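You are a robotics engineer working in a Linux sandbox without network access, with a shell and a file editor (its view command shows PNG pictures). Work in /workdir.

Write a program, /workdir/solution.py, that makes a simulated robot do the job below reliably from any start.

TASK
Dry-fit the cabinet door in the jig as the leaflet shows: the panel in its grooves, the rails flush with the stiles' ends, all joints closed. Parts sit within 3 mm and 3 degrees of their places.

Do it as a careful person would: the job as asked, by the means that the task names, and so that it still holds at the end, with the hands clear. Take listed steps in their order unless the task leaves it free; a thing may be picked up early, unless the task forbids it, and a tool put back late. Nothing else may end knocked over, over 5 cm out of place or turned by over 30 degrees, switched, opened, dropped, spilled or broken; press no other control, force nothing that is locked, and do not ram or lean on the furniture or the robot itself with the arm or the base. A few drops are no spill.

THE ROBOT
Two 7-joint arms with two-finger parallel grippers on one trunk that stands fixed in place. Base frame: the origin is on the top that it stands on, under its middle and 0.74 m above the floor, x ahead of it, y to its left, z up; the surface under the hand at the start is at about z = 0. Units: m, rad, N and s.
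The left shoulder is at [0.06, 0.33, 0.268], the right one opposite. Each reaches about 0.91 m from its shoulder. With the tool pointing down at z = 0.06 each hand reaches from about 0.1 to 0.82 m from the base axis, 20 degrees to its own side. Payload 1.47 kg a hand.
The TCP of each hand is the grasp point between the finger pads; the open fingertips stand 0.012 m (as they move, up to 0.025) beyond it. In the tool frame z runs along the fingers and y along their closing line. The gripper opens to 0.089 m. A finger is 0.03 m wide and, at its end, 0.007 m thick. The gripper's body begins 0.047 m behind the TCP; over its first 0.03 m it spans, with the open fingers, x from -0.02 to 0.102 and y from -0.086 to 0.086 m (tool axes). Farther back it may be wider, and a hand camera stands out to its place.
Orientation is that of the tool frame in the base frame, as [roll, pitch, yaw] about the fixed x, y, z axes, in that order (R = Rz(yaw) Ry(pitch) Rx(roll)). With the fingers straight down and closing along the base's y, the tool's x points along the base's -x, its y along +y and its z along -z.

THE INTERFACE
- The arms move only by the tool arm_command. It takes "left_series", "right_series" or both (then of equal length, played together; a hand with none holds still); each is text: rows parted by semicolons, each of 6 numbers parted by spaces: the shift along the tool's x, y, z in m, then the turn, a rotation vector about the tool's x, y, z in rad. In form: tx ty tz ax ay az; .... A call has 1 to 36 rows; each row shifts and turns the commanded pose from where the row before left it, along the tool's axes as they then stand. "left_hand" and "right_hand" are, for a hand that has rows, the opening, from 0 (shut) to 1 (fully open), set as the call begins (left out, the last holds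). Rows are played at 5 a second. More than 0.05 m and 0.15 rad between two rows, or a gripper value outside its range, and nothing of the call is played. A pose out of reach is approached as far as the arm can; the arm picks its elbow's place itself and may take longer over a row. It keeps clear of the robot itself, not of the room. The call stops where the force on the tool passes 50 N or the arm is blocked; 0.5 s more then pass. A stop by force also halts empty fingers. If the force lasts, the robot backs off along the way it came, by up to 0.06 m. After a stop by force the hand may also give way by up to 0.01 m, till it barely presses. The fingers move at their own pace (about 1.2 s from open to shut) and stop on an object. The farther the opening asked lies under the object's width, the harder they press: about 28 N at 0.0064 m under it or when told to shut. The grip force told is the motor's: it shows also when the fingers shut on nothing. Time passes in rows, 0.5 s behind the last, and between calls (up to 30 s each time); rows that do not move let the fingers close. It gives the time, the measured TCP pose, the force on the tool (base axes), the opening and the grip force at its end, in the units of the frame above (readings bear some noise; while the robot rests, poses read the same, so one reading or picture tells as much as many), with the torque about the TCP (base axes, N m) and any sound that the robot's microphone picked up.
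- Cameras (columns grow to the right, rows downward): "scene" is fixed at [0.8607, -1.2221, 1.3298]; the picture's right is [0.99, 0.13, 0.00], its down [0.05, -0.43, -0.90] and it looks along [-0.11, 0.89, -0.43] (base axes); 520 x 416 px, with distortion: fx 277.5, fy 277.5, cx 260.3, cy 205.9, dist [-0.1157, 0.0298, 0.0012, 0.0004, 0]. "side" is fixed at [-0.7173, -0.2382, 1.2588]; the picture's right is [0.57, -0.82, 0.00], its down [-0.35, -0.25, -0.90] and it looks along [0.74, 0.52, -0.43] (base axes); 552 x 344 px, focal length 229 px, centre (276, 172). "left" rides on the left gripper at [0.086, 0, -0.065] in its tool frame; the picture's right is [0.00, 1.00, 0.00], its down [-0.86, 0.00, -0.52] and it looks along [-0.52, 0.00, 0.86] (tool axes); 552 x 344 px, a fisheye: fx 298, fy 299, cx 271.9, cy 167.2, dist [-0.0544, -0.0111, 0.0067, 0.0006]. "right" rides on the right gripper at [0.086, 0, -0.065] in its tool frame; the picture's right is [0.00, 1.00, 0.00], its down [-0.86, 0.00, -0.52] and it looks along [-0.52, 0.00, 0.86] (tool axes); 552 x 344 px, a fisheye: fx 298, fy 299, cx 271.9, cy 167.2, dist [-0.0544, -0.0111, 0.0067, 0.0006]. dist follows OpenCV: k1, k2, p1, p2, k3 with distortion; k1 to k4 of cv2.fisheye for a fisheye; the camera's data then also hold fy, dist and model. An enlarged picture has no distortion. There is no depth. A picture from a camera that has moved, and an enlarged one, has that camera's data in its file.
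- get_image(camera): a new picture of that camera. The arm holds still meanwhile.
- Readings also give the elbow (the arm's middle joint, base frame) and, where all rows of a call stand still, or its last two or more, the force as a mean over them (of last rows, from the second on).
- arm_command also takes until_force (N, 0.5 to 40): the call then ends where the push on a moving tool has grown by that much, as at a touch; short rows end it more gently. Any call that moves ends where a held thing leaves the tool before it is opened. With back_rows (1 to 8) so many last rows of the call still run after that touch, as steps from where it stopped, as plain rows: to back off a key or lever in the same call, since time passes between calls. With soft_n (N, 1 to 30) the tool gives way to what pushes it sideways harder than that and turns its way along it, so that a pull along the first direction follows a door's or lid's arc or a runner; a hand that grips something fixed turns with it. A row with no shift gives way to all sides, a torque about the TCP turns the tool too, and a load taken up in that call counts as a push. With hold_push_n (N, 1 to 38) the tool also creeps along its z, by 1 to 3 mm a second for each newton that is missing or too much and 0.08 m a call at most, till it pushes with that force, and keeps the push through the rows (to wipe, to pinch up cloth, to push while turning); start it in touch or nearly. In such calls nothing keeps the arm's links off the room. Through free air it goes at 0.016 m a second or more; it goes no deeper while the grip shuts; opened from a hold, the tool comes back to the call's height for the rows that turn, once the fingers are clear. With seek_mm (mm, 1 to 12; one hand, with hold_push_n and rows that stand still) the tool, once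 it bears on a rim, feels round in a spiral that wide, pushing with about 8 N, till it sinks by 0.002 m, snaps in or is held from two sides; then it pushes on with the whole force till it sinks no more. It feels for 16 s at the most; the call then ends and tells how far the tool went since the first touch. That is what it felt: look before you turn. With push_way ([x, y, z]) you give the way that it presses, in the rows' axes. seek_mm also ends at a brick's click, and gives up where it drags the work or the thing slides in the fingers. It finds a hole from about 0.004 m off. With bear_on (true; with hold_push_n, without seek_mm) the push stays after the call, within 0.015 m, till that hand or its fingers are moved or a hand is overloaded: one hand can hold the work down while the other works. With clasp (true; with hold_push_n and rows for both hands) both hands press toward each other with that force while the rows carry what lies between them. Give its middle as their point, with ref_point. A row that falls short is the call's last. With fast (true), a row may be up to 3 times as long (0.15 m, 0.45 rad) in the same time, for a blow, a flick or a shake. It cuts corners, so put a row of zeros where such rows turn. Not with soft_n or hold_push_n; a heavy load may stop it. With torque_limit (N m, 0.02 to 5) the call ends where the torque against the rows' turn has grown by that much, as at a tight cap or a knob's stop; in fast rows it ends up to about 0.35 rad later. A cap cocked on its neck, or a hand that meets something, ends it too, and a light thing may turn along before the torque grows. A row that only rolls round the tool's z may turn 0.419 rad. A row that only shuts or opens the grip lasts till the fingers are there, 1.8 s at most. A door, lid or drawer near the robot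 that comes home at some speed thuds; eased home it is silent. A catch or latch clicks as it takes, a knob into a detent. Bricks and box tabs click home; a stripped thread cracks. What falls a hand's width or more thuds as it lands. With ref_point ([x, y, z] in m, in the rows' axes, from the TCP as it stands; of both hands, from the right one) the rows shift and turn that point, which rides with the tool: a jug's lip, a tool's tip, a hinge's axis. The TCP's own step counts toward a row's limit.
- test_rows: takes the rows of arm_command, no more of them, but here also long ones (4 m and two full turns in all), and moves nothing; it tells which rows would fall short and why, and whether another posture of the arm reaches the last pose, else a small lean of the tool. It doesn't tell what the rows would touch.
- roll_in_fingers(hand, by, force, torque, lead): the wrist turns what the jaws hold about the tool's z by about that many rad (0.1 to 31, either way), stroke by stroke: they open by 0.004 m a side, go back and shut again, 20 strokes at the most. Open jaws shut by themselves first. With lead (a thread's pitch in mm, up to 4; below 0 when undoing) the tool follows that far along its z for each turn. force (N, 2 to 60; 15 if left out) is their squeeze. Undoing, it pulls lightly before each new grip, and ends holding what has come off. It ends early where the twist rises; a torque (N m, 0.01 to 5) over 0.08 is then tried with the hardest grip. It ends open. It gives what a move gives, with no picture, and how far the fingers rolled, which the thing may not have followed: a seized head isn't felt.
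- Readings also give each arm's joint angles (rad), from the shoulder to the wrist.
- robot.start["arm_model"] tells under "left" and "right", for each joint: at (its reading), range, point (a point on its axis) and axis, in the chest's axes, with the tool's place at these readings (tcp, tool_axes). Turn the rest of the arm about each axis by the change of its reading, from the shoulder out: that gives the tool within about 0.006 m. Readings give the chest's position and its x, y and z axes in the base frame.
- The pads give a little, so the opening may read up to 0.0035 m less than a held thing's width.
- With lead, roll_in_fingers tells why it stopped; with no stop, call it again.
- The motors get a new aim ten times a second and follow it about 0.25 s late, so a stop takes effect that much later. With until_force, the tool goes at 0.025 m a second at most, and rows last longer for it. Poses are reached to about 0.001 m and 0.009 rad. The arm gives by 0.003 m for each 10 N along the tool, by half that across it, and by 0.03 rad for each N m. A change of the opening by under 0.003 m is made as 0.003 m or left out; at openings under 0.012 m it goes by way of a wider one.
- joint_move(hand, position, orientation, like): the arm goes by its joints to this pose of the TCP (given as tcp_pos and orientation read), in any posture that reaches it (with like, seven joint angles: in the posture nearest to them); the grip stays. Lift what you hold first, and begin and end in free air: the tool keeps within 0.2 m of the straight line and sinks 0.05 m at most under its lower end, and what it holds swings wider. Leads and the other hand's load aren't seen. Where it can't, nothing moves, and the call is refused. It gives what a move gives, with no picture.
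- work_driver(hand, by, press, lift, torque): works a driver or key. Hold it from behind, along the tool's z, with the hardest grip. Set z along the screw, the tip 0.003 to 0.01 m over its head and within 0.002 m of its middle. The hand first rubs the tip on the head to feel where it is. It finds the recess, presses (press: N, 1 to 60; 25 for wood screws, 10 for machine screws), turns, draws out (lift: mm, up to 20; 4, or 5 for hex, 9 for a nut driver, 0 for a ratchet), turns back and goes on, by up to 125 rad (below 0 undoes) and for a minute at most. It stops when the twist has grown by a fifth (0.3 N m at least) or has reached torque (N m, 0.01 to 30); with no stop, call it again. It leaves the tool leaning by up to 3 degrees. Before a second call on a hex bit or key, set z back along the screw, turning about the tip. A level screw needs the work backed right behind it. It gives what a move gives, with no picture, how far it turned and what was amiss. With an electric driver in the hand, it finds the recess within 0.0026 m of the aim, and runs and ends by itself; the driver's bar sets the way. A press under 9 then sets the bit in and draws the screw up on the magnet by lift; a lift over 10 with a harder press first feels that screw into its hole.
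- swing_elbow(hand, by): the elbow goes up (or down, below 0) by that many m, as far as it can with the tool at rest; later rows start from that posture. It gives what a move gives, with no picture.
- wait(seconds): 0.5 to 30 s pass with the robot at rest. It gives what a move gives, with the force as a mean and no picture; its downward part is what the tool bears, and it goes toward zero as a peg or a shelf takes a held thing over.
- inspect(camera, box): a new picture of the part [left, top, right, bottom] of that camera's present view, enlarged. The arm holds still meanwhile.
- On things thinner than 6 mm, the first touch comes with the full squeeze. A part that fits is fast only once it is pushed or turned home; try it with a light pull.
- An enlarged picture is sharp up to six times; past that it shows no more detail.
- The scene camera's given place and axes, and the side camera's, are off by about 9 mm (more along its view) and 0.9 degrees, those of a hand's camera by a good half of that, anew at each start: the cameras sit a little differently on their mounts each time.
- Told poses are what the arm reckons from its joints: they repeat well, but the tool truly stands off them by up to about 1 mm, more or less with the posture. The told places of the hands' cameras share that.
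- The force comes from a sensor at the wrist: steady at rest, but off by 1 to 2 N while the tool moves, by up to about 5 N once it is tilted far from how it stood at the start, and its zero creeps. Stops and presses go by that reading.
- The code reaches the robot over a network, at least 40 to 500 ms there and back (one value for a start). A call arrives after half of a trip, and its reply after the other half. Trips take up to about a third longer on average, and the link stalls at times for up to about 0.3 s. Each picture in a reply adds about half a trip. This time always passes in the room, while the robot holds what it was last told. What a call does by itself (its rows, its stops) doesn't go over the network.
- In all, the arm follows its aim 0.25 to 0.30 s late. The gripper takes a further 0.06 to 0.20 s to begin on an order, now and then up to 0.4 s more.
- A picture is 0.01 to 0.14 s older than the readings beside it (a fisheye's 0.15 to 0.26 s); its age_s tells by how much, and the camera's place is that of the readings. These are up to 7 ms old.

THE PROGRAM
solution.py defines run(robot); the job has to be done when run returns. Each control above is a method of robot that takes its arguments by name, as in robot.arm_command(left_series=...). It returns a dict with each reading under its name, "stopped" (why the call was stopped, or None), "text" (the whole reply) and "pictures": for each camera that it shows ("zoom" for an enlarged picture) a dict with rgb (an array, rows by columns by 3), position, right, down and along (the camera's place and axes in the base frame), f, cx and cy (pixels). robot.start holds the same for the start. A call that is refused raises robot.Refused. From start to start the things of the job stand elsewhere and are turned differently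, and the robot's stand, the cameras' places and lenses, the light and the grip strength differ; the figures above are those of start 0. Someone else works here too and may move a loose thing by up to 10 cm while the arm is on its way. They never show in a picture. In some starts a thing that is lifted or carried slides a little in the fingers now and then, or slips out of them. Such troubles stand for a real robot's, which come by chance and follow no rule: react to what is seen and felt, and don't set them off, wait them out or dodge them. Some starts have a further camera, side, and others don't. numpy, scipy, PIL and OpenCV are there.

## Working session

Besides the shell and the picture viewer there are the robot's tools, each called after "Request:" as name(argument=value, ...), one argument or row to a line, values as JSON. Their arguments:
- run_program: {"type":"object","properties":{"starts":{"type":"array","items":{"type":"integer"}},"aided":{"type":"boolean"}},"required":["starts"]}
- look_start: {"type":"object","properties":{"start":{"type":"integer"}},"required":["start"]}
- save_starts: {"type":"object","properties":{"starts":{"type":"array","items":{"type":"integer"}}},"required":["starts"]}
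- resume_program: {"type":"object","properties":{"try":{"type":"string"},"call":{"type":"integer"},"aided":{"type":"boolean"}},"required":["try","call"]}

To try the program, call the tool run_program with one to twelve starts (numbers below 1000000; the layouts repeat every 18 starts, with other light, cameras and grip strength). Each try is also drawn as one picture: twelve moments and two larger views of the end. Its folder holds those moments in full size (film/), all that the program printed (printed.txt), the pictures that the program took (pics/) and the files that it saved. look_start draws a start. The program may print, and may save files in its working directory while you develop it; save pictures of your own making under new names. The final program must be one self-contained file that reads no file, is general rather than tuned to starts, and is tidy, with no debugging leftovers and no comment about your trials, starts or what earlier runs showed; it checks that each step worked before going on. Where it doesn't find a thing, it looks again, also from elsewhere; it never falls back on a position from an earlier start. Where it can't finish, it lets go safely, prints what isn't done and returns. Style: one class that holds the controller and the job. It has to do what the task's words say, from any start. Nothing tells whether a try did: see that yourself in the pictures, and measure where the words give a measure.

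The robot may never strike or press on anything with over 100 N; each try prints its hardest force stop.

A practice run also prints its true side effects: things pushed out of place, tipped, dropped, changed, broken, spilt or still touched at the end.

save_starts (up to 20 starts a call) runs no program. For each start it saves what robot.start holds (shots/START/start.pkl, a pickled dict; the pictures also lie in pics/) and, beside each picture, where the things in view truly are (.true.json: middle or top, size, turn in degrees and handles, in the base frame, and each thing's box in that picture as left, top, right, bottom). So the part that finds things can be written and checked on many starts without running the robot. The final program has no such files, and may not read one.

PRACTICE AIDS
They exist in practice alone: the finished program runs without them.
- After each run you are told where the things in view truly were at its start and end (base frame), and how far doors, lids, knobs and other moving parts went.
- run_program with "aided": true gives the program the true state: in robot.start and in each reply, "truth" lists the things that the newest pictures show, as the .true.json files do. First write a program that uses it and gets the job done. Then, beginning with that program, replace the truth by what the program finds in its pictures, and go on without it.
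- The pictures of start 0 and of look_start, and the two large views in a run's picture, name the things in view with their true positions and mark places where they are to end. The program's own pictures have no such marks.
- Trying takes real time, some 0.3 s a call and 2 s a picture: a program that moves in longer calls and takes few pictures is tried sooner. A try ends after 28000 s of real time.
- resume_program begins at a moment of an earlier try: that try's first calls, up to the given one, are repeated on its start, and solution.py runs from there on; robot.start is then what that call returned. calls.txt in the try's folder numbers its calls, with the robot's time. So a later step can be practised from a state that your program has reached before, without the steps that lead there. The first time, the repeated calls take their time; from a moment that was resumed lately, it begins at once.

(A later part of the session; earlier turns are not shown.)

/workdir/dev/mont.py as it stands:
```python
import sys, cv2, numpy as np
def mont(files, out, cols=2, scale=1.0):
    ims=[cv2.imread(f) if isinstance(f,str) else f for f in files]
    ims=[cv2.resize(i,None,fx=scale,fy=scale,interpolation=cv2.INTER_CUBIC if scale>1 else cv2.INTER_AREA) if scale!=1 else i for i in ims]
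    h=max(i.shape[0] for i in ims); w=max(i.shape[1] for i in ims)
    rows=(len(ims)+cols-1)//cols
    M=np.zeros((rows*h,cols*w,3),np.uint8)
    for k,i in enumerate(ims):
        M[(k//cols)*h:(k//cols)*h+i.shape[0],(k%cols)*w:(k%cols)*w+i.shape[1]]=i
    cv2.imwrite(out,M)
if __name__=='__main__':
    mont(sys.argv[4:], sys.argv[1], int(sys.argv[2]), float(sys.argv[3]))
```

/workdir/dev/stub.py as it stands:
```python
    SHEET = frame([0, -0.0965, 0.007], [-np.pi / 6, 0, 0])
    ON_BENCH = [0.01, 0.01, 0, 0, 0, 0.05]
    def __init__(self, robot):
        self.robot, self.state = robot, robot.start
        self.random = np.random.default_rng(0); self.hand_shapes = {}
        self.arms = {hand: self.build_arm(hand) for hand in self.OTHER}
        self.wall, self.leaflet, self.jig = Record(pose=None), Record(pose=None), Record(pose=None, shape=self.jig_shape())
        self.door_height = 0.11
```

```bash
cd /workdir && cat src/45_find.py; tail -5 src/80_run.py; cat dev/stress.py; cat dev/t_path.py; cat dev/build
```

```text
    # ------------------------------------------------------------------ finding the parts

    def things(self, *but):
        """Everything known to stand on the bench."""
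        things = [self.jig, self.leaflet, *self.boards.values(), *self.loose, *self.fitted]
        return [thing for thing in things if thing.pose is not None and not any(thing is other for other in but)]

    def sight_lines(self, view):
        """The straight edges of a picture: their ends in pixels, and the rays through these."""
        grey = np.uint8(np.clip(150 + 130 * (view.tone[..., 1] - np.median(view.tone[..., 1])), 0, 255))
        ends = cv2.createLineSegmentDetector(quant=1.0).detect(grey)[0].reshape(-1, 2, 2)
        camera, ends = self.camera(view), ends[np.argsort(-length(ends[:, 1] - ends[:, 0]))]
        rays = np.dstack([(ends - view.centre) / view.focal, np.ones((len(ends), 2))]) @ camera[:3, :3].T
        off_leaflet = ~self.hidden(self.leaflet, camera[:3, 3], camera[:3, 3] + rays.mean(1))
        return ends[off_leaflet][:260], rays[off_leaflet][:260]

    def edges_in_space(self, views):
        """Straight edges over the bench that two pictures agree on, best first: [edge, end, 3]."""
        found = []
        for (a, (_, rays)), (b, (ends, far)) in itertools.permutations([(v, self.sight_lines(v)) for v in views], 2):
            eye, planes = self.camera(a)[:3, 3], unit(np.cross(far[:, 0], far[:, 1]))
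            ranges = planes @ (self.camera(b)[:3, 3] - eye) / (rays @ planes.T + 1e-12)
            heights = eye[2] + ranges * rays[..., 2:]
            crossing = np.abs(unit(np.cross(rays[:, 0], rays[:, 1])) @ planes.T) < 0.985
            i, j = np.nonzero(crossing & np.all((heights > -0.003) & (heights < 0.17), 1))
            edges, span = eye + ranges[i, :, j, None] * rays[i], ends[j, 1:] - ends[j, :1]
            low, high = np.sort(np.sum((self.pixels(b, edges) - ends[j, :1]) * span, 2) / length(span) ** 2).T
            shared = (np.minimum(high, 1) - np.maximum(low, 0)) / (np.maximum(high, 1) - np.minimum(low, 0))
            found.append(np.c_[edges.reshape(-1, 6), shared][shared > 0.4])
        found = np.vstack(found)
        edges = found[:, :6].reshape(-1, 2, 3)
        points, ways = np.linspace(edges[:, 0], edges[:, 1], 7)[1:-1], unit(edges[:, 1] - edges[:, 0])
        scores = found[:, 6] + sum(np.minimum(2 * self.on_edges(view, points, ways, 2), 1).mean(0) ** 2 for view in views)
        return edges[np.argsort(-scores)[:3000]]

    @staticmethod
    def corners(edges):
        """Where two edges meet at a right angle: the corner, its three directions and how far both edges reach."""
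        middles, ways, spans = edges.mean(1), unit(edges[:, 1] - edges[:, 0]), length(edges[:, 1] - edges[:, 0])
        i, j = np.nonzero((np.abs(ways @ ways.T) < 0.12) & (spans[:, None] > spans) & (cdist(middles, middles) < 0.2))
        apart = middles[j] - middles[i]
        first, second = -np.sum(apart * ways[i], 1), np.sum(apart * ways[j], 1)
        u, v = ways[i] * np.sign(first)[:, None], ways[j] * np.sign(second)[:, None]
        w = unit(np.cross(u, v))
        middle, half = np.abs(np.c_[first, second]), np.c_[spans[i], spans[j]] / 2
        meet = (np.abs(np.sum(apart * w, 1)) < 0.003) & np.all((middle - half > -0.004) & (middle - half < 0.03), 1)
        return (middles[i] - middle[:, :1] * u)[meet], np.stack([u, np.cross(w, u), w], 2)[meet], (middle + half)[meet]

    @staticmethod
    def level_corners(edges):
        """The same for both ends of each level edge, taken for the top edge of a part that stands or lies."""
        edges = edges[np.abs(unit(edges[:, 1] - edges[:, 0])[:, 2]) < 0.2]
        edges = np.r_[edges, edges[:, ::-1]]
        spans, u = length(edges[:, 1] - edges[:, 0]), unit(edges[:, 1] - edges[:, 0])
        w = unit(np.cross(u, [0, 0, -1]))
        return edges[:, 0], np.stack([u, np.cross(w, u), w], 2), np.c_[spans, spans * np.nan]

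    def guesses(self, kind, edges, views):
        """Poses that put a part's corner on one of the edges' corners, the likeliest distinct ones."""
        origins, ways, spans = map(np.concatenate, zip(self.corners(edges), self.level_corners(edges)))
        poses = []
        for order, side in itertools.product(itertools.permutations(range(3)), (1, -1)):
            size = kind.size[list(order)]
            fits = ~np.any((spans > size[:2] + 0.005) | (spans < 0.3 * size[:2]), 1)
            some = np.tile(np.eye(4), (fits.sum(), 1, 1))
            some[:, :3, order] = ways[fits]
            some[:, :3, 1] *= np.linalg.det(some)[:, None]
            some[:, :3, 3] = origins[fits] + ways[fits] @ (size * [1, 1, side] / 2)
            poses.append(some)
        poses = np.concatenate(poses)
        poses = poses[poses[:, 2, 3] - np.abs(poses[:, 2, :3]) @ kind.size / 2 > -0.006]
        cells = np.c_[poses[:, :3, 3] / 0.003, np.abs(poses[:, :3, :3]).reshape(-1, 9) / 0.08].round()
        poses = poses[np.unique(cells, axis=0, return_index=True)[1]]
        signs = np.array([np.roll([along, a, b], axis) for axis in range(3) for a in (1, -1) for b in (1, -1)
                          for along in ((-0.75, -0.25, 0.25, 0.75) if axis != 1 else (0,))])
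        points, faces = moved(poses, signs * kind.size / 2), np.trunc(signs)
        along = (faces == 0) @ poses[:, :3, :3].transpose(0, 2, 1)
        scores = 0
        for view in views:
            eyes = moved(inverse(poses), self.camera(view)[None, :3, 3])
            seen = np.any(eyes * faces > kind.size / 2, 2)
            scores = scores + (seen * self.on_edges(view, points, along, 2)).sum(1) / seen.sum(1)
        chosen = []
        while len(chosen) < 8 and scores.max(initial=0) > 0:
            chosen.append(poses[scores.argmax()])
            scores[np.abs(moved(inverse(chosen[-1]), points) / (kind.size / 2 + 0.005)).max((1, 2)) < 1] = 0
        return chosen

    def redness(self, part, views, others):
        """The share of a part's visible bulk that is redder than the bench, as the door's wood is."""
        points, votes = moved(part.pose, part.shape.filling), [np.zeros(1)]
        for view in views:
            column, row = np.rint(self.pixels(view, points[self.visible(view, points, others)])).astype(int).T
            red = cv2.blur(view.tone[..., 0] - view.tone[..., 1], (5, 5))
            votes.append(np.clip((red[row, column] - np.median(red[::8, ::8])) / 0.04, 0, 1))
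        return np.concatenate(votes).mean()

    def settle(self, part, views, reaches, jolts):
        """Fit a loose part, then jolt the fit off edges that only look right. The views give a little, as the arm does."""
        def fit(start):
            part.pose = start
            self.adjust([part], views, [(part, self.LOOSE)] + [(view, self.IN_VIEW / 4) for view in views], reaches, others)
            found = Record(pose=part.pose, evidence=self.evidence(part, views, others), support=self.support(part, views, others))
            for view in views:
                view.pose = np.eye(4)
            return found

        others, confused = self.things(part), part.kind.confused
        fits, radii = [fit(start) for start in part.pose @ confused[:2]], length(part.kind.size * (1 - np.eye(3))) / 2
        for k, (shift, swing) in enumerate(self.random.normal(0, 0.003, (jolts, 2, 3))):
            best = max(fits, key=lambda found: found.evidence if k % 5 else found.support)
            fits.append(fit(best.pose @ confused[k % len(confused)] @ frame(shift, swing / radii)))
        best = max(fits, key=lambda found: found.evidence)
        part.pose = best.pose
        part.quality = best.support * (0.4 + 0.6 * self.redness(part, views, others))

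    def room_between(self, shape, poses, things):
        """The least gap between a shape, at any of these poses, and the things; negative where they overlap."""
        least, poses = 0.05, np.reshape(poses, (-1, 4, 4))
        for thing in things:
            into = inverse(thing.pose) @ poses
            for solid, points in ((thing.shape, moved(into, shape.points)), (shape, moved(inverse(into), thing.shape.points))):
                near = np.all((points > solid.low - 0.02) & (points < solid.high + 0.02), -1)
                least = self.depth(solid, points[near]).min(initial=least)
        return least

    def find_parts(self, views, wanted):
        """Add to the loose parts those of the wanted kinds that the pictures show."""
        edges = self.edges_in_space(views)
        for kind in wanted:
            for thing in self.things():
                edges = edges[self.depth(thing.shape, moved(inverse(thing.pose), edges)).max(1) > 0.0025]
            guesses = self.guesses(kind, edges[:900], views) + [seat.pose for seat in self.seats if seat.kind is kind]
            parts = [Record(kind=kind, shape=kind.shape, pose=pose) for pose in guesses
                     if self.room_between(kind.shape, pose, self.things()) > -0.005]
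            for part in parts:
                self.settle(part, views, (5, 4, 3, 3, 2, 2), 0)
            print('   find', kind.name, sorted([round(float(p.quality), 2) for p in parts])[::-1][:3])  #D
            parts = [part for part in parts if part.quality > 0.54]
            self.loose += sorted(parts, key=lambda part: -part.quality)[:1]

    def find_board(self, hand, views):
        board, side = self.boards[hand], np.arange(0.1, 0.58, 0.007) * (1 if hand == 'left' else -1)
        if board.pose is not None:
            self.adjust([board], views, [(board, self.ON_BENCH)], (8, 6, 4, 3, 2, 2), self.things(board))
        if board.pose is None or self.support(board, views, self.things(board)) < 0.4:
            board.pose, places = None, self.places(np.arange(0.38, 0.62, 0.007), side, np.arange(0, np.pi, 0.06))
            if self.search(board, views, places, self.ON_BENCH, self.things()) < 0.3:
                board.pose = None

    def survey(self, middle, with_board):
        """Look over a piece of the bench from four sides; forget what is no longer there and note what is."""
        hand, side = ('left', 1) if middle[1] > 0.1 else ('right', -1)
        self.park(self.OTHER[hand])
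        views = self.views_of(hand, [*middle, 0.03], half_angle=0.55, offsets=[
            (0.03, 0.21 * side, 0.4), (0.22, 0, 0.4), (0.01, -0.22 * side, 0.4), (-0.13, -0.04 * side, 0.44)])
        self.loose = [part for part in self.loose if length(part.pose[:2, 3] - middle) > 0.2]
        if with_board:
            self.find_board(hand, views)
        wanted = [self.stile, self.stile, self.panel, self.rail, self.rail]
        for part in self.loose + self.fitted:
            del wanted[[kind is part.kind for kind in wanted].index(True)]
        self.find_parts(views, wanted)

    def find_missing_parts(self):
        """Look for parts that are not accounted for: where one was last seen, then all over the bench."""
        places = [(0.49, 0.37), (0.5, -0.25), (0.5, 0.05), (0.36, 0.3), (0.36, -0.3), (0.56, 0.46), (0.56, -0.4), (0.36, 0)]
        bench = self.wall.pose[:2, 3] - [0, 0.52]
        if self.last_seen is not None:
            places.insert(0, np.clip(self.last_seen - bench, (0.36, -0.4), (0.56, 0.46)))
            places.sort(key=lambda place: length(bench + place - self.last_seen))
        for place in places:
            if len(self.loose + self.fitted) < len(self.seats):
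                self.survey(bench + place, with_board=abs(place[1]) > 0.2)

    def examine(self, part):
        """Take a close look at a loose part from three sides, above all for where its groove is."""
        hand, middle = 'left' if part.pose[1, 3] > 0.05 else 'right', part.pose[:3, 3]
        self.park(self.OTHER[hand])
        views = self.views_of(hand, middle, [(0, -0.19, 0.29), (0.17, 0, 0.3), (0, 0.19, 0.29)],
                              half_angle=0.18 + length(part.kind.size))
        before = part.pose  #D
        self.settle(part, views, (12, 8, 6, 4, 3, 2, 2), 60)
        print('   examine', part.kind.name, round(part.quality, 2), mm(inverse(before) @ part.pose))  #D
        if part.quality < 0.45:
            self.forget(part)
            raise RuntimeError(f'the {part.kind.name} is no longer where it was')

    def forget(self, part):
        self.loose, self.last_seen = [other for other in self.loose if other is not part], part.pose[:2, 3]
            self.persist(self.tidy_up)
        except self.troubles as trouble:
            print(f'Not tidied up: {trouble}.')
        missing = [seat.name for seat in self.seats if not seat.part]
        print(f'Not fitted: {", ".join(missing)}.' if missing else 'The door is dry-fitted.')
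import builtins, io, traceback
LOG = io.StringIO()
def print(*a, **k): builtins.print(*a, file=LOG, **k)
def run(robot):
    w = Watch(robot); f = w.f = DoorFitter(w)
    rng = np.random.default_rng(int(abs(sum(robot.start['left_joint angles']) + sum(robot.start['right_tcp_pos'])) * 1e4))
    todo, follow = ([3, 4] if rng.random() < 0.5 else [3]), f.follow
    def dropping(hand, path):
        if f.arms[hand].load and len(f.fitted) in todo:
            todo.remove(len(f.fitted)); share = rng.uniform(0.05, 0.8)
            follow(hand, path[:max(2, int(share * len(path)))]); print('!! let go', f.arms[hand].load.kind.name, round(share, 2), f.tool(hand)[:3, 3])
            load, f.arms[hand].load = f.arms[hand].load, None
            f.grip(hand, load.grasp.width + 0.012); f.robot.wait(seconds=1); f.arms[hand].load = load; f.grip(hand, 0)
            path = f.plan(hand, path[-1])
        follow(hand, path)
    f.follow = dropping; globals()['MAX_CALLS'] = 2800
    try: f.run()
    except AssertionError: print('!! call limit')
    except Exception: print('!!', traceback.format_exc().replace('\n', '\n!! '))
    w.save(); open('log.txt', 'w').write(LOG.getvalue())
    pickle.dump(dict(snap=snap(f), state=w.last), open('end.pkl', 'wb'))
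    shown = 0
    for l in LOG.getvalue().split('\n'):
        if any(k in l for k in ('!!', 'Setback', 'Giving', 'fitted', 'drag ', 'stand up', 'tidied')) and 'held thing' not in l:
            shown += 'leant' in l
            if shown < 5 or 'leant' not in l: builtins.print(l[:130 if '!!' in l else 85])
from off import *
from builtins import print
for arg in sys.argv[1:]:
    run,h,a,b=arg.split(':'); Z=pickle.load(open(f'runs/{run}/end.pkl','rb')); f=fitter(); f.state=Z['state']; unsnap(f,Z['snap']); last=None; print(run); f.door_height=.11
    for t in pickle.load(open(f'runs/{run}/trace.pkl','rb')):
        if int(a)<=t[0]<=int(b):
            f.state=t[2]; q=f.joints(h); e=''
            if last is not None and t[1]=='arm_command':
                p=f.predict(h,last,f.line([f.forward(h,last)[0][0],f.forward(h,q)[0][0]],.01)); e=p is not None and round(float(length(p[-1]-q)),2)
            print(t[0],t[1][:5],q.round(2),f.tool(h)[:3,3].round(3),worst(f,h,q,low=True)[0],e,'/'.join(t[3][-4:]),(t[2]['stopped'] or '')[:60]); last=q
#!/bin/sh
cd /workdir && cat src/*.py dev/watch.py dev/${1:-main}.py > solution.py && python3 -m py_compile solution.py
```

```bash
cd /workdir && ls -d */ | head -80; ls tries 2>/dev/null | tail -30; cat dev/off.py | head -80
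```

```text
__pycache__/
backup/
dev/
pics/
runs/
shots/
src/
start0/
view/
import sys,types,glob,pickle,time,os; sys.path.insert(0,'/workdir/dev')
import numpy as np, cv2
from mont import mont
np.set_printoptions(precision=4,suppress=True,linewidth=200)
files=sorted(glob.glob('/workdir/src/*.py')); src=''.join(open(f).read() for f in files)
if '__init__' not in src: src+=open('/workdir/dev/stub.py').read()
open(f'/tmp/core{os.getpid()}','w').write(src); os.replace(f'/tmp/core{os.getpid()}','/tmp/core.py'); sys.path.insert(0,'/tmp'); from core import *
def fitter(n=14): return DoorFitter(Record(Refused=KeyError,start=pickle.load(open(f'/workdir/shots/{n}/start.pkl','rb'))))
def load(run,f=None):
    f=f or fitter(); V=[]
    for c in pickle.load(open(f'/workdir/runs/{run}/pics.pkl','rb')):
        if c is None: V.append(None); continue
        if 'state' in c: f.state=c['state']
        else:
            f.state=dict(f.state)
            for h,q in c['q'].items():
                T=f.forward(h,q)[0][0]; f.state.update({h+'_joint angles':q,h+'_tcp_pos':T[:3,3],h+'_orientation':Rotation.from_matrix(T[:3,:3]).as_euler('xyz')})
        v=f.make_view(c['hand'],c); v.rgb=c['rgb']; v.c=c; V.append(v)
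    return f,V
def draw(f,v,things,scale=1.5):
    im=cv2.resize(v.rgb[:,:,::-1],None,fx=scale,fy=scale,interpolation=cv2.INTER_CUBIC)
    for t in things:
        X=moved(t.pose,t.shape.points)
        for p in (f.pixels(v,X[f.visible(v,X,things)])+.5)*scale-.5: cv2.circle(im,(int(p[0]*16),int(p[1]*16)),14,(255,0,0),-1,cv2.LINE_AA,4)
    return im
def calib(f,V,hand='right'):
    f.jig.pose=f.find_steel_plate(V); f.adjust([f.jig],V,[(f.jig,f.ON_BENCH),(f.arms[hand].mount,[.006,.006,.012,.012,.012,.012])],(20,16,16,12,12,8,8,6,4,3,2,2))
def ray(f,v,u,w):
    C=f.camera(v); return C[:3,3],unit(C[:3,:3]@np.r_[(np.array([u,w])-v.centre)/v.focal,1])
def tri(R):
    A=sum(np.eye(3)-np.outer(d,d) for o,d in R); return np.linalg.solve(A,sum((np.eye(3)-np.outer(d,d))@o for o,d in R))
def rect(f,v,o,a,b,m,n):
    g=np.array(o)+np.arange(m)[None,:,None]*np.array(a)+np.arange(n)[:,None,None]*np.array(b)
    return cv2.remap(v.rgb[:,:,::-1],f.pixels(v,g).astype(np.float32),None,cv2.INTER_CUBIC)
NAMES='column loose door mast head rod stud lamp far far2 back leaflet peer'.split()
def worst(f,h,q,**k):
    g=f.gaps(h,q,**k)[0]; n=len(NAMES); return [(int(i//n),NAMES[i%n],round(float(g[i]),3)) for i in np.argsort(g)[:2]]
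def tag(V,*t): return [v for v in V if v.c['tag'] in t]
RUNS={n:f'018_start{n}' for n in (0,12)}|{n:f'019_start{n}' for n in (1,2,3,5,7,9,11,13)}|{n:f'020_start{n}' for n in (4,6,8,10,15,16,17,41)}
def ready(n):
    f,V=load(RUNS[n],fitter(n)); f.views_of=lambda h,*a,**k:tag(V,'jig' if h=='right' else 'jigleft'); f.find_jig(); f.bv=f.bench_views; f.calibrate('left',f.jig.pose); f.lay_out_seats(); return f,V
def truth(n,name=''):
    import json
    T={}
    for p in glob.glob(f'/workdir/shots/{n}/pics/*.true.json'):
        for t in json.load(open(p))['things']: T[t['name']+str(t['centre'])]=t
    return [t for t in T.values() if name in t['name']]
exec(open('/workdir/dev/watch.py').read())
def replay(run,k):
    P=pickle.load(open(f'/workdir/runs/{run}/pics.pkl','rb')); f=fitter(); f.state=P[k]['state']; unsnap(f,P[k]['snap']); return f,P
def view(f,c):
    s=f.state; f.state=c['state']; v=f.make_view(c['hand'],c); v.rgb=c['rgb']; v.c=c; f.state=s; return v
```

```bash
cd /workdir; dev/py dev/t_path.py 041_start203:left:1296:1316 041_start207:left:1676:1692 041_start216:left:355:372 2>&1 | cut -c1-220
```

```text
041_start203
1296 arm_c [ 1.44  1.07 -2.08  2.44  0.59  1.84 -0.76] [0.273 0.394 0.201] (1, 'leaflet', 0.051)  travel/dropping/follow/play 
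1297 swing [ 1.47  1.02 -2.08  2.45  0.57  1.82 -0.72] [0.273 0.394 0.201] (2, 'rod', 0.051)  travel/dropping/follow/swing 
1298 arm_c [ 1.56  1.09 -2.14  2.48  0.55  1.83 -0.74] [0.264 0.381 0.208] (2, 'rod', 0.031) 0.0 travel/dropping/follow/play 
1299 swing [ 1.56  1.09 -2.14  2.48  0.55  1.83 -0.74] [0.264 0.382 0.208] (2, 'rod', 0.032)  travel/dropping/follow/swing 
1300 wait [ 1.56  1.09 -2.14  2.48  0.55  1.83 -0.74] [0.264 0.382 0.208] (2, 'rod', 0.032)  drag/touch_down/sight/picture 
1302 arm_c [ 1.56  1.09 -2.14  2.48  0.55  1.83 -0.74] [0.264 0.382 0.208] (2, 'rod', 0.032) 0.0 drag/touch_down/grip/play 
1303 wait [ 1.56  1.09 -2.14  2.48  0.55  1.83 -0.74] [0.264 0.382 0.208] (2, 'rod', 0.032)  rescue/drag/touch_down/force 
1304 arm_c [ 1.43  1.04 -1.57  2.68  0.98  1.42 -0.76] [0.263 0.381 0.032] (4, 'loose', 0.054) 0.01 drag/touch_down/feel/play 
1305 arm_c [ 1.42  1.04 -1.55  2.68  1.    1.4  -0.76] [0.263 0.381 0.026] (4, 'loose', 0.048) 0.0 drag/touch_down/feel/play stopped in row 8 (left hand): the force on the tool changed 
1306 wait [ 1.42  1.04 -1.55  2.68  1.    1.4  -0.76] [0.263 0.381 0.026] (4, 'loose', 0.048)  rescue/drag/touch_down/force 
1307 arm_c [ 1.33  1.02 -1.34  2.23  0.88  1.4  -0.72] [0.398 0.312 0.026] (4, 'loose', 0.047) 0.08 <genexpr>/rescue/drag/play 
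1308 arm_c [ 1.62  0.94 -1.25  2.17  0.73  1.25 -0.85] [0.401 0.2   0.025] (1, 'rod', 0.038) 0.11 <genexpr>/rescue/drag/play 
1309 arm_c [ 1.62  0.92 -1.26  2.18  0.72  1.26 -0.86] [0.399 0.199 0.03 ] (1, 'rod', 0.033) 0.0 clear_hands/rise/feel/play stopped in row 2 (left hand): the held thing left the tool; 
1310 arm_c [ 1.74  0.82 -1.48  2.14  0.55  1.43 -0.82] [0.4   0.203 0.12 ] (1, 'rod', -0.006) 0.02 clear_hands/rise/feel/play stopped in row 21 (left hand): the arm was blocked (upper ar
1311 arm_c [ 1.74  0.82 -1.5   2.13  0.54  1.44 -0.81] [0.402 0.207 0.126] (1, 'rod', -0.006) 0.0 clear_hands/rise/feel/play stopped in row 3 (left hand): the arm was blocked (upper arm
1312 arm_c [ 1.74  0.87 -1.53  2.12  0.57  1.48 -0.85] [0.403 0.211 0.131] (1, 'rod', -0.001) 0.09 clear_hands/rise/feel/play stopped in row 3 (left hand): the arm was blocked (upper arm
1313 arm_c [ 1.78  0.83 -1.61  2.08  0.51  1.55 -0.84] [0.403 0.211 0.166] (1, 'rod', -0.013) 0.02 clear_hands/rise/feel/play 
1314 arm_c [ 1.78  0.83 -1.61  2.08  0.51  1.55 -0.84] [0.403 0.211 0.166] (1, 'rod', -0.013) 0.0 assemble/clear_hands/grip/play 
1315 arm_c [ 1.72  0.84 -1.63  2.07  0.5   1.56 -0.85] [0.414 0.233 0.175] (1, 'rod', 0.0) 0.02 travel/dropping/follow/play 
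1316 arm_c [ 1.3   0.91 -1.61  1.93  0.44  1.51 -0.74] [0.473 0.382 0.207] (2, 'rod', 0.06) 0.02 travel/dropping/follow/play 
041_start207
1676 swing [ 0.38  0.59 -1.02  1.54  0.82  1.26  0.14] [0.648 0.507 0.237] (2, 'rod', 0.06)  travel/dropping/follow/swing 
1677 arm_c [ 0.44  0.53 -1.    1.52  0.5   1.24 -0.53] [0.629 0.512 0.254] (2, 'rod', 0.06) 0.0 travel/dropping/follow/play 
1678 swing [ 0.44  0.53 -1.    1.52  0.5   1.25 -0.53] [0.629 0.513 0.254] (2, 'rod', 0.06)  travel/dropping/follow/swing 
1679 arm_c [ 0.44  0.53 -1.    1.52  0.5   1.25 -0.53] [0.629 0.513 0.254] (2, 'rod', 0.06) 0.0 drag/touch_down/grip/play 
1680 wait [ 0.44  0.53 -1.    1.52  0.5   1.25 -0.53] [0.629 0.513 0.254] (2, 'rod', 0.06)  put_board_back/drag/touch_down/force 
1681 arm_c [ 0.38  0.74 -0.83  1.74  0.72  0.88 -0.68] [0.629 0.514 0.078] (2, 'rod', 0.06) 0.01 drag/touch_down/feel/play 
1682 arm_c [ 0.35  0.8  -0.79  1.75  0.78  0.82 -0.72] [0.629 0.513 0.04 ] (0, 'leaflet', 0.036) 0.02 drag/touch_down/feel/play stopped in row 9 (left hand): the force on the tool changed 
1683 wait [ 0.35  0.8  -0.79  1.75  0.78  0.82 -0.72] [0.629 0.513 0.04 ] (0, 'leaflet', 0.036)  put_board_back/drag/touch_down/force 
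1684 arm_c [ 0.81  0.37 -0.87  2.44  0.71  0.44 -0.67] [0.49  0.385 0.027] (2, 'rod', 0.06) 0.08 tidy_up/put_board_back/drag/play 
1685 arm_c [ 0.85  0.35 -0.88  2.47  0.69  0.43 -0.64] [0.48  0.377 0.027] (2, 'rod', 0.06) 0.01 tidy_up/put_board_back/drag/play 
1686 arm_c [ 0.87  0.32 -0.91  2.48  0.66  0.43 -0.62] [0.477 0.376 0.031] (2, 'rod', 0.06) 0.0 clear_hands/rise/feel/play stopped in row 2 (left hand): the held thing left the tool; 
1687 arm_c [ 1.22 -0.05 -1.34  2.44 -0.07  0.62 -0.08] [0.489 0.377 0.116] (1, 'rod', 0.01) 0.17 clear_hands/rise/feel/play stopped in row 19 (left hand): the arm was blocked (upper ar
1688 arm_c [ 1.21 -0.04 -1.31  2.38 -0.08  0.68 -0.07] [0.5   0.377 0.132] (1, 'rod', 0.011) 0.02 clear_hands/rise/feel/play stopped in row 5 (left hand): the arm was blocked (upper arm
1689 arm_c [ 1.19 -0.05 -1.29  2.31 -0.09  0.75 -0.06] [0.511 0.378 0.152] (1, 'rod', 0.01) 0.02 clear_hands/rise/feel/play stopped in row 6 (left hand): the arm was blocked (upper arm
1690 arm_c [ 1.16 -0.12 -1.24  2.29 -0.18  0.8   0.01] [0.511 0.378 0.167] (1, 'rod', 0.002) 0.01 clear_hands/rise/feel/play 
1691 arm_c [ 1.16 -0.12 -1.24  2.29 -0.19  0.8   0.01] [0.511 0.378 0.167] (1, 'rod', 0.001) 0.0 tidy_up/clear_hands/grip/play 
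1692 arm_c [ 1.07  0.24 -1.16  2.1  -0.14  0.76  0.02] [0.577 0.401 0.192] (1, 'rod', 0.047) 0.1 travel/dropping/follow/play 
041_start216
355 arm_c [-0.27  0.4  -0.02  1.34  0.    1.4  -0.14] [0.628 0.493 0.289] (2, 'rod', 0.06)  travel/dropping/follow/play 
356 arm_c [-0.27  0.4  -0.02  1.34  0.    1.4  -0.14] [0.628 0.493 0.289] (2, 'rod', 0.06) 0.0 travel/dropping/follow/play 
357 arm_c [ 0.19  0.46 -0.14  1.83  0.41  2.41  0.74] [0.306 0.226 0.271] (2, 'rod', 0.06) 0.17 travel/dropping/follow/play 
358 arm_c [ 0.39  0.32 -0.04  2.15  1.83  1.41 -0.3 ] [ 0.485 -0.062  0.254] (2, 'rod', 0.06) 0.09 travel/dropping/follow/play 
359 arm_c [ 0.4   0.3  -0.04  2.17  1.87  1.36 -0.41] [ 0.489 -0.062  0.25 ] (2, 'rod', 0.06) 0.0 travel/dropping/follow/play 
360 wait [ 0.4   0.3  -0.04  2.17  1.87  1.36 -0.41] [ 0.49  -0.062  0.25 ] (2, 'rod', 0.06)  fetch/take/sight/picture 
362 arm_c [ 0.47  0.37  0.03  2.08  1.98  1.27 -0.45] [ 0.488 -0.122  0.249] (2, 'rod', 0.06) 0.01 fetch/take/feel/play 
363 wait [ 0.47  0.37  0.03  2.08  1.98  1.27 -0.45] [ 0.489 -0.121  0.249] (2, 'rod', 0.06)  fetch/take/sight/picture 
365 arm_c [ 0.47  0.37  0.03  2.08  1.98  1.27 -0.45] [ 0.489 -0.121  0.249] (2, 'rod', 0.06) 0.0 fetch/take/grip/play 
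366 wait [ 0.47  0.37  0.03  2.08  1.98  1.27 -0.45] [ 0.489 -0.121  0.249] (2, 'rod', 0.06)  fill/fetch/take/force 
367 arm_c [ 0.6  -0.05  0.14  2.37  2.4   0.67 -0.53] [ 0.434 -0.098  0.273] (1, 'rod', -0.0) 0.01 fetch/take/feel/play stopped in row 36 (left hand): the arm was blocked (upper ar
368 arm_c [ 0.37  0.3  -0.01  2.17  1.86  1.36 -0.41] [ 0.489 -0.062  0.25 ] (2, 'rod', 0.06) 0.04 fetch/take/feel/play 
369 arm_c [ 0.37  0.3  -0.01  2.17  1.86  1.36 -0.41] [ 0.489 -0.061  0.25 ] (2, 'rod', 0.06) 0.0 assemble/clear_hands/grip/play 
370 arm_c [ 0.16  0.45 -0.08  1.86  0.56  2.41  0.72] [0.305 0.19  0.283] (2, 'rod', 0.06) 0.1 travel/dropping/follow/play 
371 arm_c [-0.27  0.42 -0.    1.3  -0.    1.42 -0.14] [0.632 0.493 0.292] (2, 'rod', 0.06) 0.15 travel/dropping/follow/play 
372 arm_c [-0.27  0.42 -0.    1.31 -0.    1.41 -0.14] [0.631 0.493 0.292] (2, 'rod', 0.06) 0.0 travel/dropping/follow/play 
```

```bash
cd /workdir && cat dev/watch.py; grep -n "" runs/041_start216/log.txt | sed -n 1,110p | cut -c1-170
```

```text
import pickle, time
np.set_printoptions(precision=4, suppress=True, linewidth=170)
import traceback
MAX_CALLS = 2200
def pack(p): return p and {k: (v.name if k == 'kind' else vars(v) if k == 'grasp' else v) for k, v in vars(p).items() if k != 'shape'}
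def snap(f): return dict(jig=f.jig.pose, leaf=f.leaflet.pose, wall=f.wall.pose, boards={h: b.pose for h, b in f.boards.items()}, bhome=f.boards['left'].home, arms={h: (a.mount.pose, a.rest, pack(a.load)) for h, a in f.arms.items()}, loose=[pack(p) for p in f.loose], seats=[pack(t.part) for t in f.seats])
def unsnap(f, S):
    def unpack(d): return d and Record(**{**d, 'kind': getattr(f, d['kind']), 'shape': getattr(f, d['kind']).shape, 'grasp': Record(**d.get('grasp', {}))})
    f.jig.pose, f.leaflet.pose, f.wall.pose = S['jig'], S['leaf'], S['wall']; f.loose = [unpack(d) for d in S['loose']]
    for h, a in f.arms.items(): f.boards[h].pose = S['boards'][h]; a.mount.pose, a.rest, a.load = *S['arms'][h][:2], unpack(S['arms'][h][2])
    for t, d in zip(f.seats, S['seats']): t.part = unpack(d)
    f.boards['left'].home = S.get('bhome'); f.jig.pose is None or f.lay_out_seats()
class Watch:
    def __init__(s, r): s.r = r; s.start = r.start; s.Refused = r.Refused; s.pics = []; s.trace = []; s.n = 0; s.tag = ''
    def __getattr__(s, n):
        def f(**k):
            assert s.n < MAX_CALLS
            o = getattr(s.r, n)(**k); s.n += 1
            for l in o['text'].split('\n'):
                if 'leant' in l or ('stopped' in l and 'until_force' not in k): print('!!', s.n, n, l[:130], o.get(('left' if 'left' in l or 'left_series' in k else 'right') + '_joint angles'))
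            if n == 'inspect':
                c = dict(o['pictures']['zoom']); c.update(hand=k['camera'], state=s.last, call=s.n, tag=s.tag, truth=o.get('truth')); c['snap'] = snap(s.f); c['stack'] = [fr.name for fr in traceback.extract_stack()[-9:-2]]; s.pics.append(c); print(f'<{len(s.pics) - 1}>', end='')
            else: s.last = {a: b for a, b in o.items() if a not in ('pictures', 'text', 'truth')}; s.trace.append((s.n, n, s.last, [fr.name for fr in traceback.extract_stack()[-7:-1]]))
            return o
        return f
    def save(s): pickle.dump(s.trace, open('trace.pkl', 'wb')); pickle.dump(s.pics, open('pics.pkl', 'wb')); print('cpu', round(time.process_time()), 'calls', s.n, 'pics', len(s.pics))
def mm(T): return '[' + ' '.join(f'{v:.1f}' for v in 1000 * motion(T)[:3]) + '|' + ' '.join(f'{v:.0f}' for v in 1000 * motion(T)[3:]) + ']'
def show(h, pose):
    T = pose @ h.grasp.pose
    return f"{h.hand[0]} w{h.grasp.width*1000:.0f} o{[round(o*1000) for o in h.openings]} t{np.round(h.grasp.touch*1000).astype(int)} lean{np.degrees(np.arccos(min(1,-T[2,2]))):.0f} c{h.cost:.0f}"
1:<0><1><2><3>calibrate right 0.75 [0.4669 0.0199 1.3528]
2:<4><5>find leaflet 0.65 [0.1973 0.0414 1.3983]
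3:<6><7><8>find rod over the left arm 0.71 [ 0.0008  0.5212 -0.0029]
4:<9><10>find leaflet 0.67 [ 0.1816 -0.057   1.3981]
5:<11><12>find leaflet 0.68 [0.1963 0.0417 1.3964]
6:<13><14><15><16>calibrate left 0.82 [0.4659 0.019  1.354 ]
7:<17><18><19><20>   find stile [0.4, 0.39, 0.34]
8:   find stile [0.4, 0.39, 0.34]
9:   find panel [0.82, 0.82, 0.81]
10:   find rail [0.8, 0.79, 0.79]
11:   find rail [0.73, 0.73, 0.73]
12:<21><22><23><24>   find stile [0.78, 0.78, 0.77]
13:   find stile [0.77, 0.7, 0.7]
14:<25><26><27>   examine stile 0.83 [0.3 -0.0 0.4|-11 -0 -1]
15:277 bottom stile r w19 o[27, 45] t[40  0 25] lean0 c28 None
16:<28>   sight right 0.67 [0.1 -0.1 0.1|0 -0 -0]
17:<29>   sight right 0.72 [0.3 0.1 0.1|-0 -0 -0]
18:   gripped 0.0187 [0.0, 0.4, 3.1] [-0.1 0.0 -0.0|-3 -4 -3]
19:288 Setback: the stile slipped out of the right hand.
20:<30><31><32><33>   find stile [0.77, 0.77, 0.76]
21:   find stile [0.79, 0.79, 0.79]
22:<34><35><36>   examine stile 0.82 [-0.4 -0.1 0.1|1 -0 -1]
23:328 bottom stile None None
24:<37><38><39>   examine stile 0.79 [-0.5 0.3 -0.7|-21 0 1]
25:339 bottom stile r w19 o[45] t[111   0 -10] lean1 c25 l w19 o[45] t[ 0  0 10] lean0 c2
26:<40>   sight right 0.72 [-0.1 -0.1 0.0|-0 -0 -0]
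27:<41>   sight right 0.73 [-0.1 -0.0 -0.0|-0 -0 -0]
28:   gripped 0.0192 [0.0, -0.1, -0.2] [-0.3 -0.1 0.8|3 -5 5]
29:   weight stile 1.1 False
30:<42>   sight left 0.54 [0.0 0.6 1.0|20 -7 -10]
31:<43>   sight left 0.75 [43.0 -0.8 38.8|-5 546 -1]
32:!! 367 arm_command the left upper arm leant on something, up to 55 N [0.604, -0.052, 0.136, 2.37, 2.395, 0.668, -0.532]
33:!! 368 arm_command the left upper arm leant on something, up to 36 N [0.374, 0.302, -0.014, 2.175, 1.864, 1.358, -0.41]
34:368 Setback: the fingers do not get round the stile.
35:<44><45><46><47>   find stile [0.77, 0.77, 0.74]
36:   find stile [0.75, 0.75, 0.69]
37:<48><49><50>   examine stile 0.77 [-0.1 0.0 -0.0|2 2 -1]
38:421 bottom stile None None
39:<51><52><53>   examine stile 0.84 [-0.1 -0.2 0.4|8 -6 -1]
40:432 bottom stile r w19 o[45] t[-111    0  -10] lean0 c25 l w19 o[45] t[ 0  0 10] lean0 c2
41:<54>   sight right 0.74 [0.0 0.1 0.0|0 0 -0]
42:<55>   sight right 0.72 [0.2 0.2 0.1|0 0 -0]
43:   gripped 0.0187 [0.4, 0.2, -0.3] [-0.6 0.3 1.5|-4 -3 -5]
44:   weight stile 1.0 False
45:<56>   sight left 0.57 [-0.0 0.7 0.5|8 19 12]
46:<57>   sight left 0.43 [-0.2 0.1 -0.9|-13 -14 -7]
47:457 Setback: the stile is no longer where it was.
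48:<58><59><60><61>   find stile [0.78, 0.78, 0.78]
49:   find stile [0.4, 0.35, 0.32]
50:<62><63><64><65>   find stile [0.79, 0.79, 0.65]
51:   find stile [0.83, 0.66, 0.32]
52:<66><67><68>   examine stile 0.78 [-0.3 -0.1 -0.1|-33 0 -2]
53:528 bottom stile r w57 o[73] t[-114   -1    0] lean15 c31 l w19 o[45] t[ 0  0 10] lean0 c2
54:<69>   sight right 0.75 [-0.5 0.2 -0.1|-0 -0 -0]
55:<70>   sight right 0.72 [0.1 0.1 -0.1|-0 -0 -0]
56:   gripped 0.0575 [0.6, 0.4, -0.1] [0.2 -0.3 0.4|-1 3 4]
57:   weight stile 2.0 False
58:<71>   sight left 0.46 [7.4 -60.0 -0.6|6 -4 -283]
59:<72>   sight left 0.42 [-3.1 -57.6 0.1|-15 2 -320]
60:554 Setback: the stile is no longer where it was.
61:!! 560 arm_command stopped in row 5 (right hand): the held thing left the tool; the commanded pose is now the measured one [-0.435, 0.426, 0.209, 1.309, -0.089, 1.415,
62:560 Setback: the stile slipped out of the right hand.
63:<73><74><75><76>   find stile [0.69, 0.69, 0.64]
64:   find stile [0.64, 0.38, 0.15]
65:<77><78><79>   examine stile 0.71 [0.2 0.6 0.1|-38 -2 7]
66:601 bottom stile r w57 o[83] t[-43   3   0] lean12 c8 l w19 o[45] t[ 0  0 10] lean0 c2
67:<80>   sight right 0.75 [-0.5 -0.6 0.1|0 -0 -0]
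68:<81>   sight right 0.76 [-0.6 -0.4 0.2|-0 -0 -0]
69:   gripped 0.0573 [1.7, 0.3, -0.6] [0.5 -0.1 -0.2|-1 -1 -1]
70:   weight stile 1.7 False
71:<82>   sight left 0.85 [-0.2 1.5 -1.2|2 4 3]
72:<83>   sight left 0.87 [0.1 0.2 -0.9|-3 9 -1]
73:   gripped 0.0187 [1.6, 0.6, 0.2] [0.1 0.0 -0.6|-1 1 2]
74:<84><85>   gauge 0.77 [0.85, 0.72] slip [3.2 0.3 -6.9|-2 -16 1] off [3.7 0.7 22.9|-4 -14 -3]
75:<86><87>   gauge 0.8 [0.88, 0.73] slip [-0.3 0.4 0.1|-1 1 1] off [0.1 -0.3 -0.2|-0 -4 -1]
76:   lower 0 0 [0.4 0.5 -0.4|-2 0 -2] [0.2, -0.2, 1.7] [0.27, 0.07, 0.14] True
77:<88><89>   check bottom stile 0.82 [0.2 0.4 -0.4|-1 -2 0]
78:<90><91><92>   examine rail 0.87 [0.3 0.3 0.2|-0 -1 3]
79:676 first rail l w19 o[45, 45] t[  0   0 -17] lean0 c9 None
80:<93>   sight left 0.74 [0.1 0.1 -0.0|-0 -0 0]
81:<94>   sight left 0.88 [0.1 -0.2 -0.2|-0 -0 0]
82:   gripped 0.0187 [0.2, 0.2, 0.5] [-0.1 0.9 0.7|5 -1 2]
83:   weight rail 0.6 False
84:691 Setback: the rail slipped out of the left hand.
85:<95><96>   check bottom stile 0.8 [-0.5 0.1 -0.6|-0 2 0]
86:<97><98><99><100>   find panel [0.82, 0.82, 0.82]
87:   find rail [0.68, 0.68, 0.68]
88:<101><102><103>   examine rail 0.71 [0.1 0.1 0.2|13 4 -12]
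89:794 first rail None None
90:<104><105><106>   examine rail 0.83 [-0.5 0.2 0.0|-7 2 -12]
91:808 first rail l w57 o[83] t[0 3 0] lean0 c7 r w19 o[45] t[ 0  0 17] lean0 c2
92:<107>   sight left 0.82 [-0.1 0.1 -0.3|-0 -0 0]
93:<108>   sight left 0.82 [-0.1 0.2 -0.2|-0 -0 0]
94:   gripped 0.0568 [0.0, 0.1, 0.6] [0.7 -0.3 0.6|-1 4 1]
95:   weight rail 0.8 False
96:<109>   sight right 0.83 [0.9 -3.3 -1.2|7 -10 -32]
97:<110>   sight right 0.81 [0.1 0.2 0.0|5 2 -0]
98:   gripped 0.0192 [-0.1, -0.8, -0.5] [0.3 0.3 0.9|2 -5 4]
99:<111><112>   gauge 0.81 [0.83, 0.78] slip [-1.9 -0.3 -8.0|3 30 -0] off [-3.6 0.1 21.4|10 35 -5]
100:<113><114>   gauge 0.82 [0.86, 0.78] slip [0.1 -0.0 -0.5|1 2 0] off [0.4 -0.3 0.1|-6 3 3]
101:<115><116>   gauge 0.82 [0.83, 0.77] slip [0.0 0.1 0.2|1 -2 0] off [-0.4 -0.3 33.8|7 -2 4]
102:<117><118>   gauge 0.79 [0.86, 0.77] slip [0.3 -0.3 -0.4|1 5 1] off [0.2 -0.3 -0.0|-4 5 -5]
103:   lower 0 0 [0.1 -0.3 -0.3|-1 -1 5] [0.1, 1.1, 0.0] [-0.14, 0.16, 0.03] True
104:<119><120>   check first rail 0.79 [-0.0 -0.0 0.2|0 -2 -0]
105:<121><122><123>   examine rail 0.7 [-0.0 0.5 0.1|-3 -0 3]
106:906 second rail None None
107:   drag left rail [0.362 0.337 0.014] to [0.31 0.36] 0.0 2 [ 0.2 -0.4 -0.9] 0.032 11
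108:<124>   sight left 0.74 [-0.2 0.1 0.4|0 -0 -0]
109:   touch left [0.1 -0.9 -0.7|-2 1 1] [0.2 0.  0.2]
110:   dragged None [1.7, -0.4, 3.4] [0.03, 0.01, -0.06] [4.1 -0.6 6.6|-6 -2 0]
```

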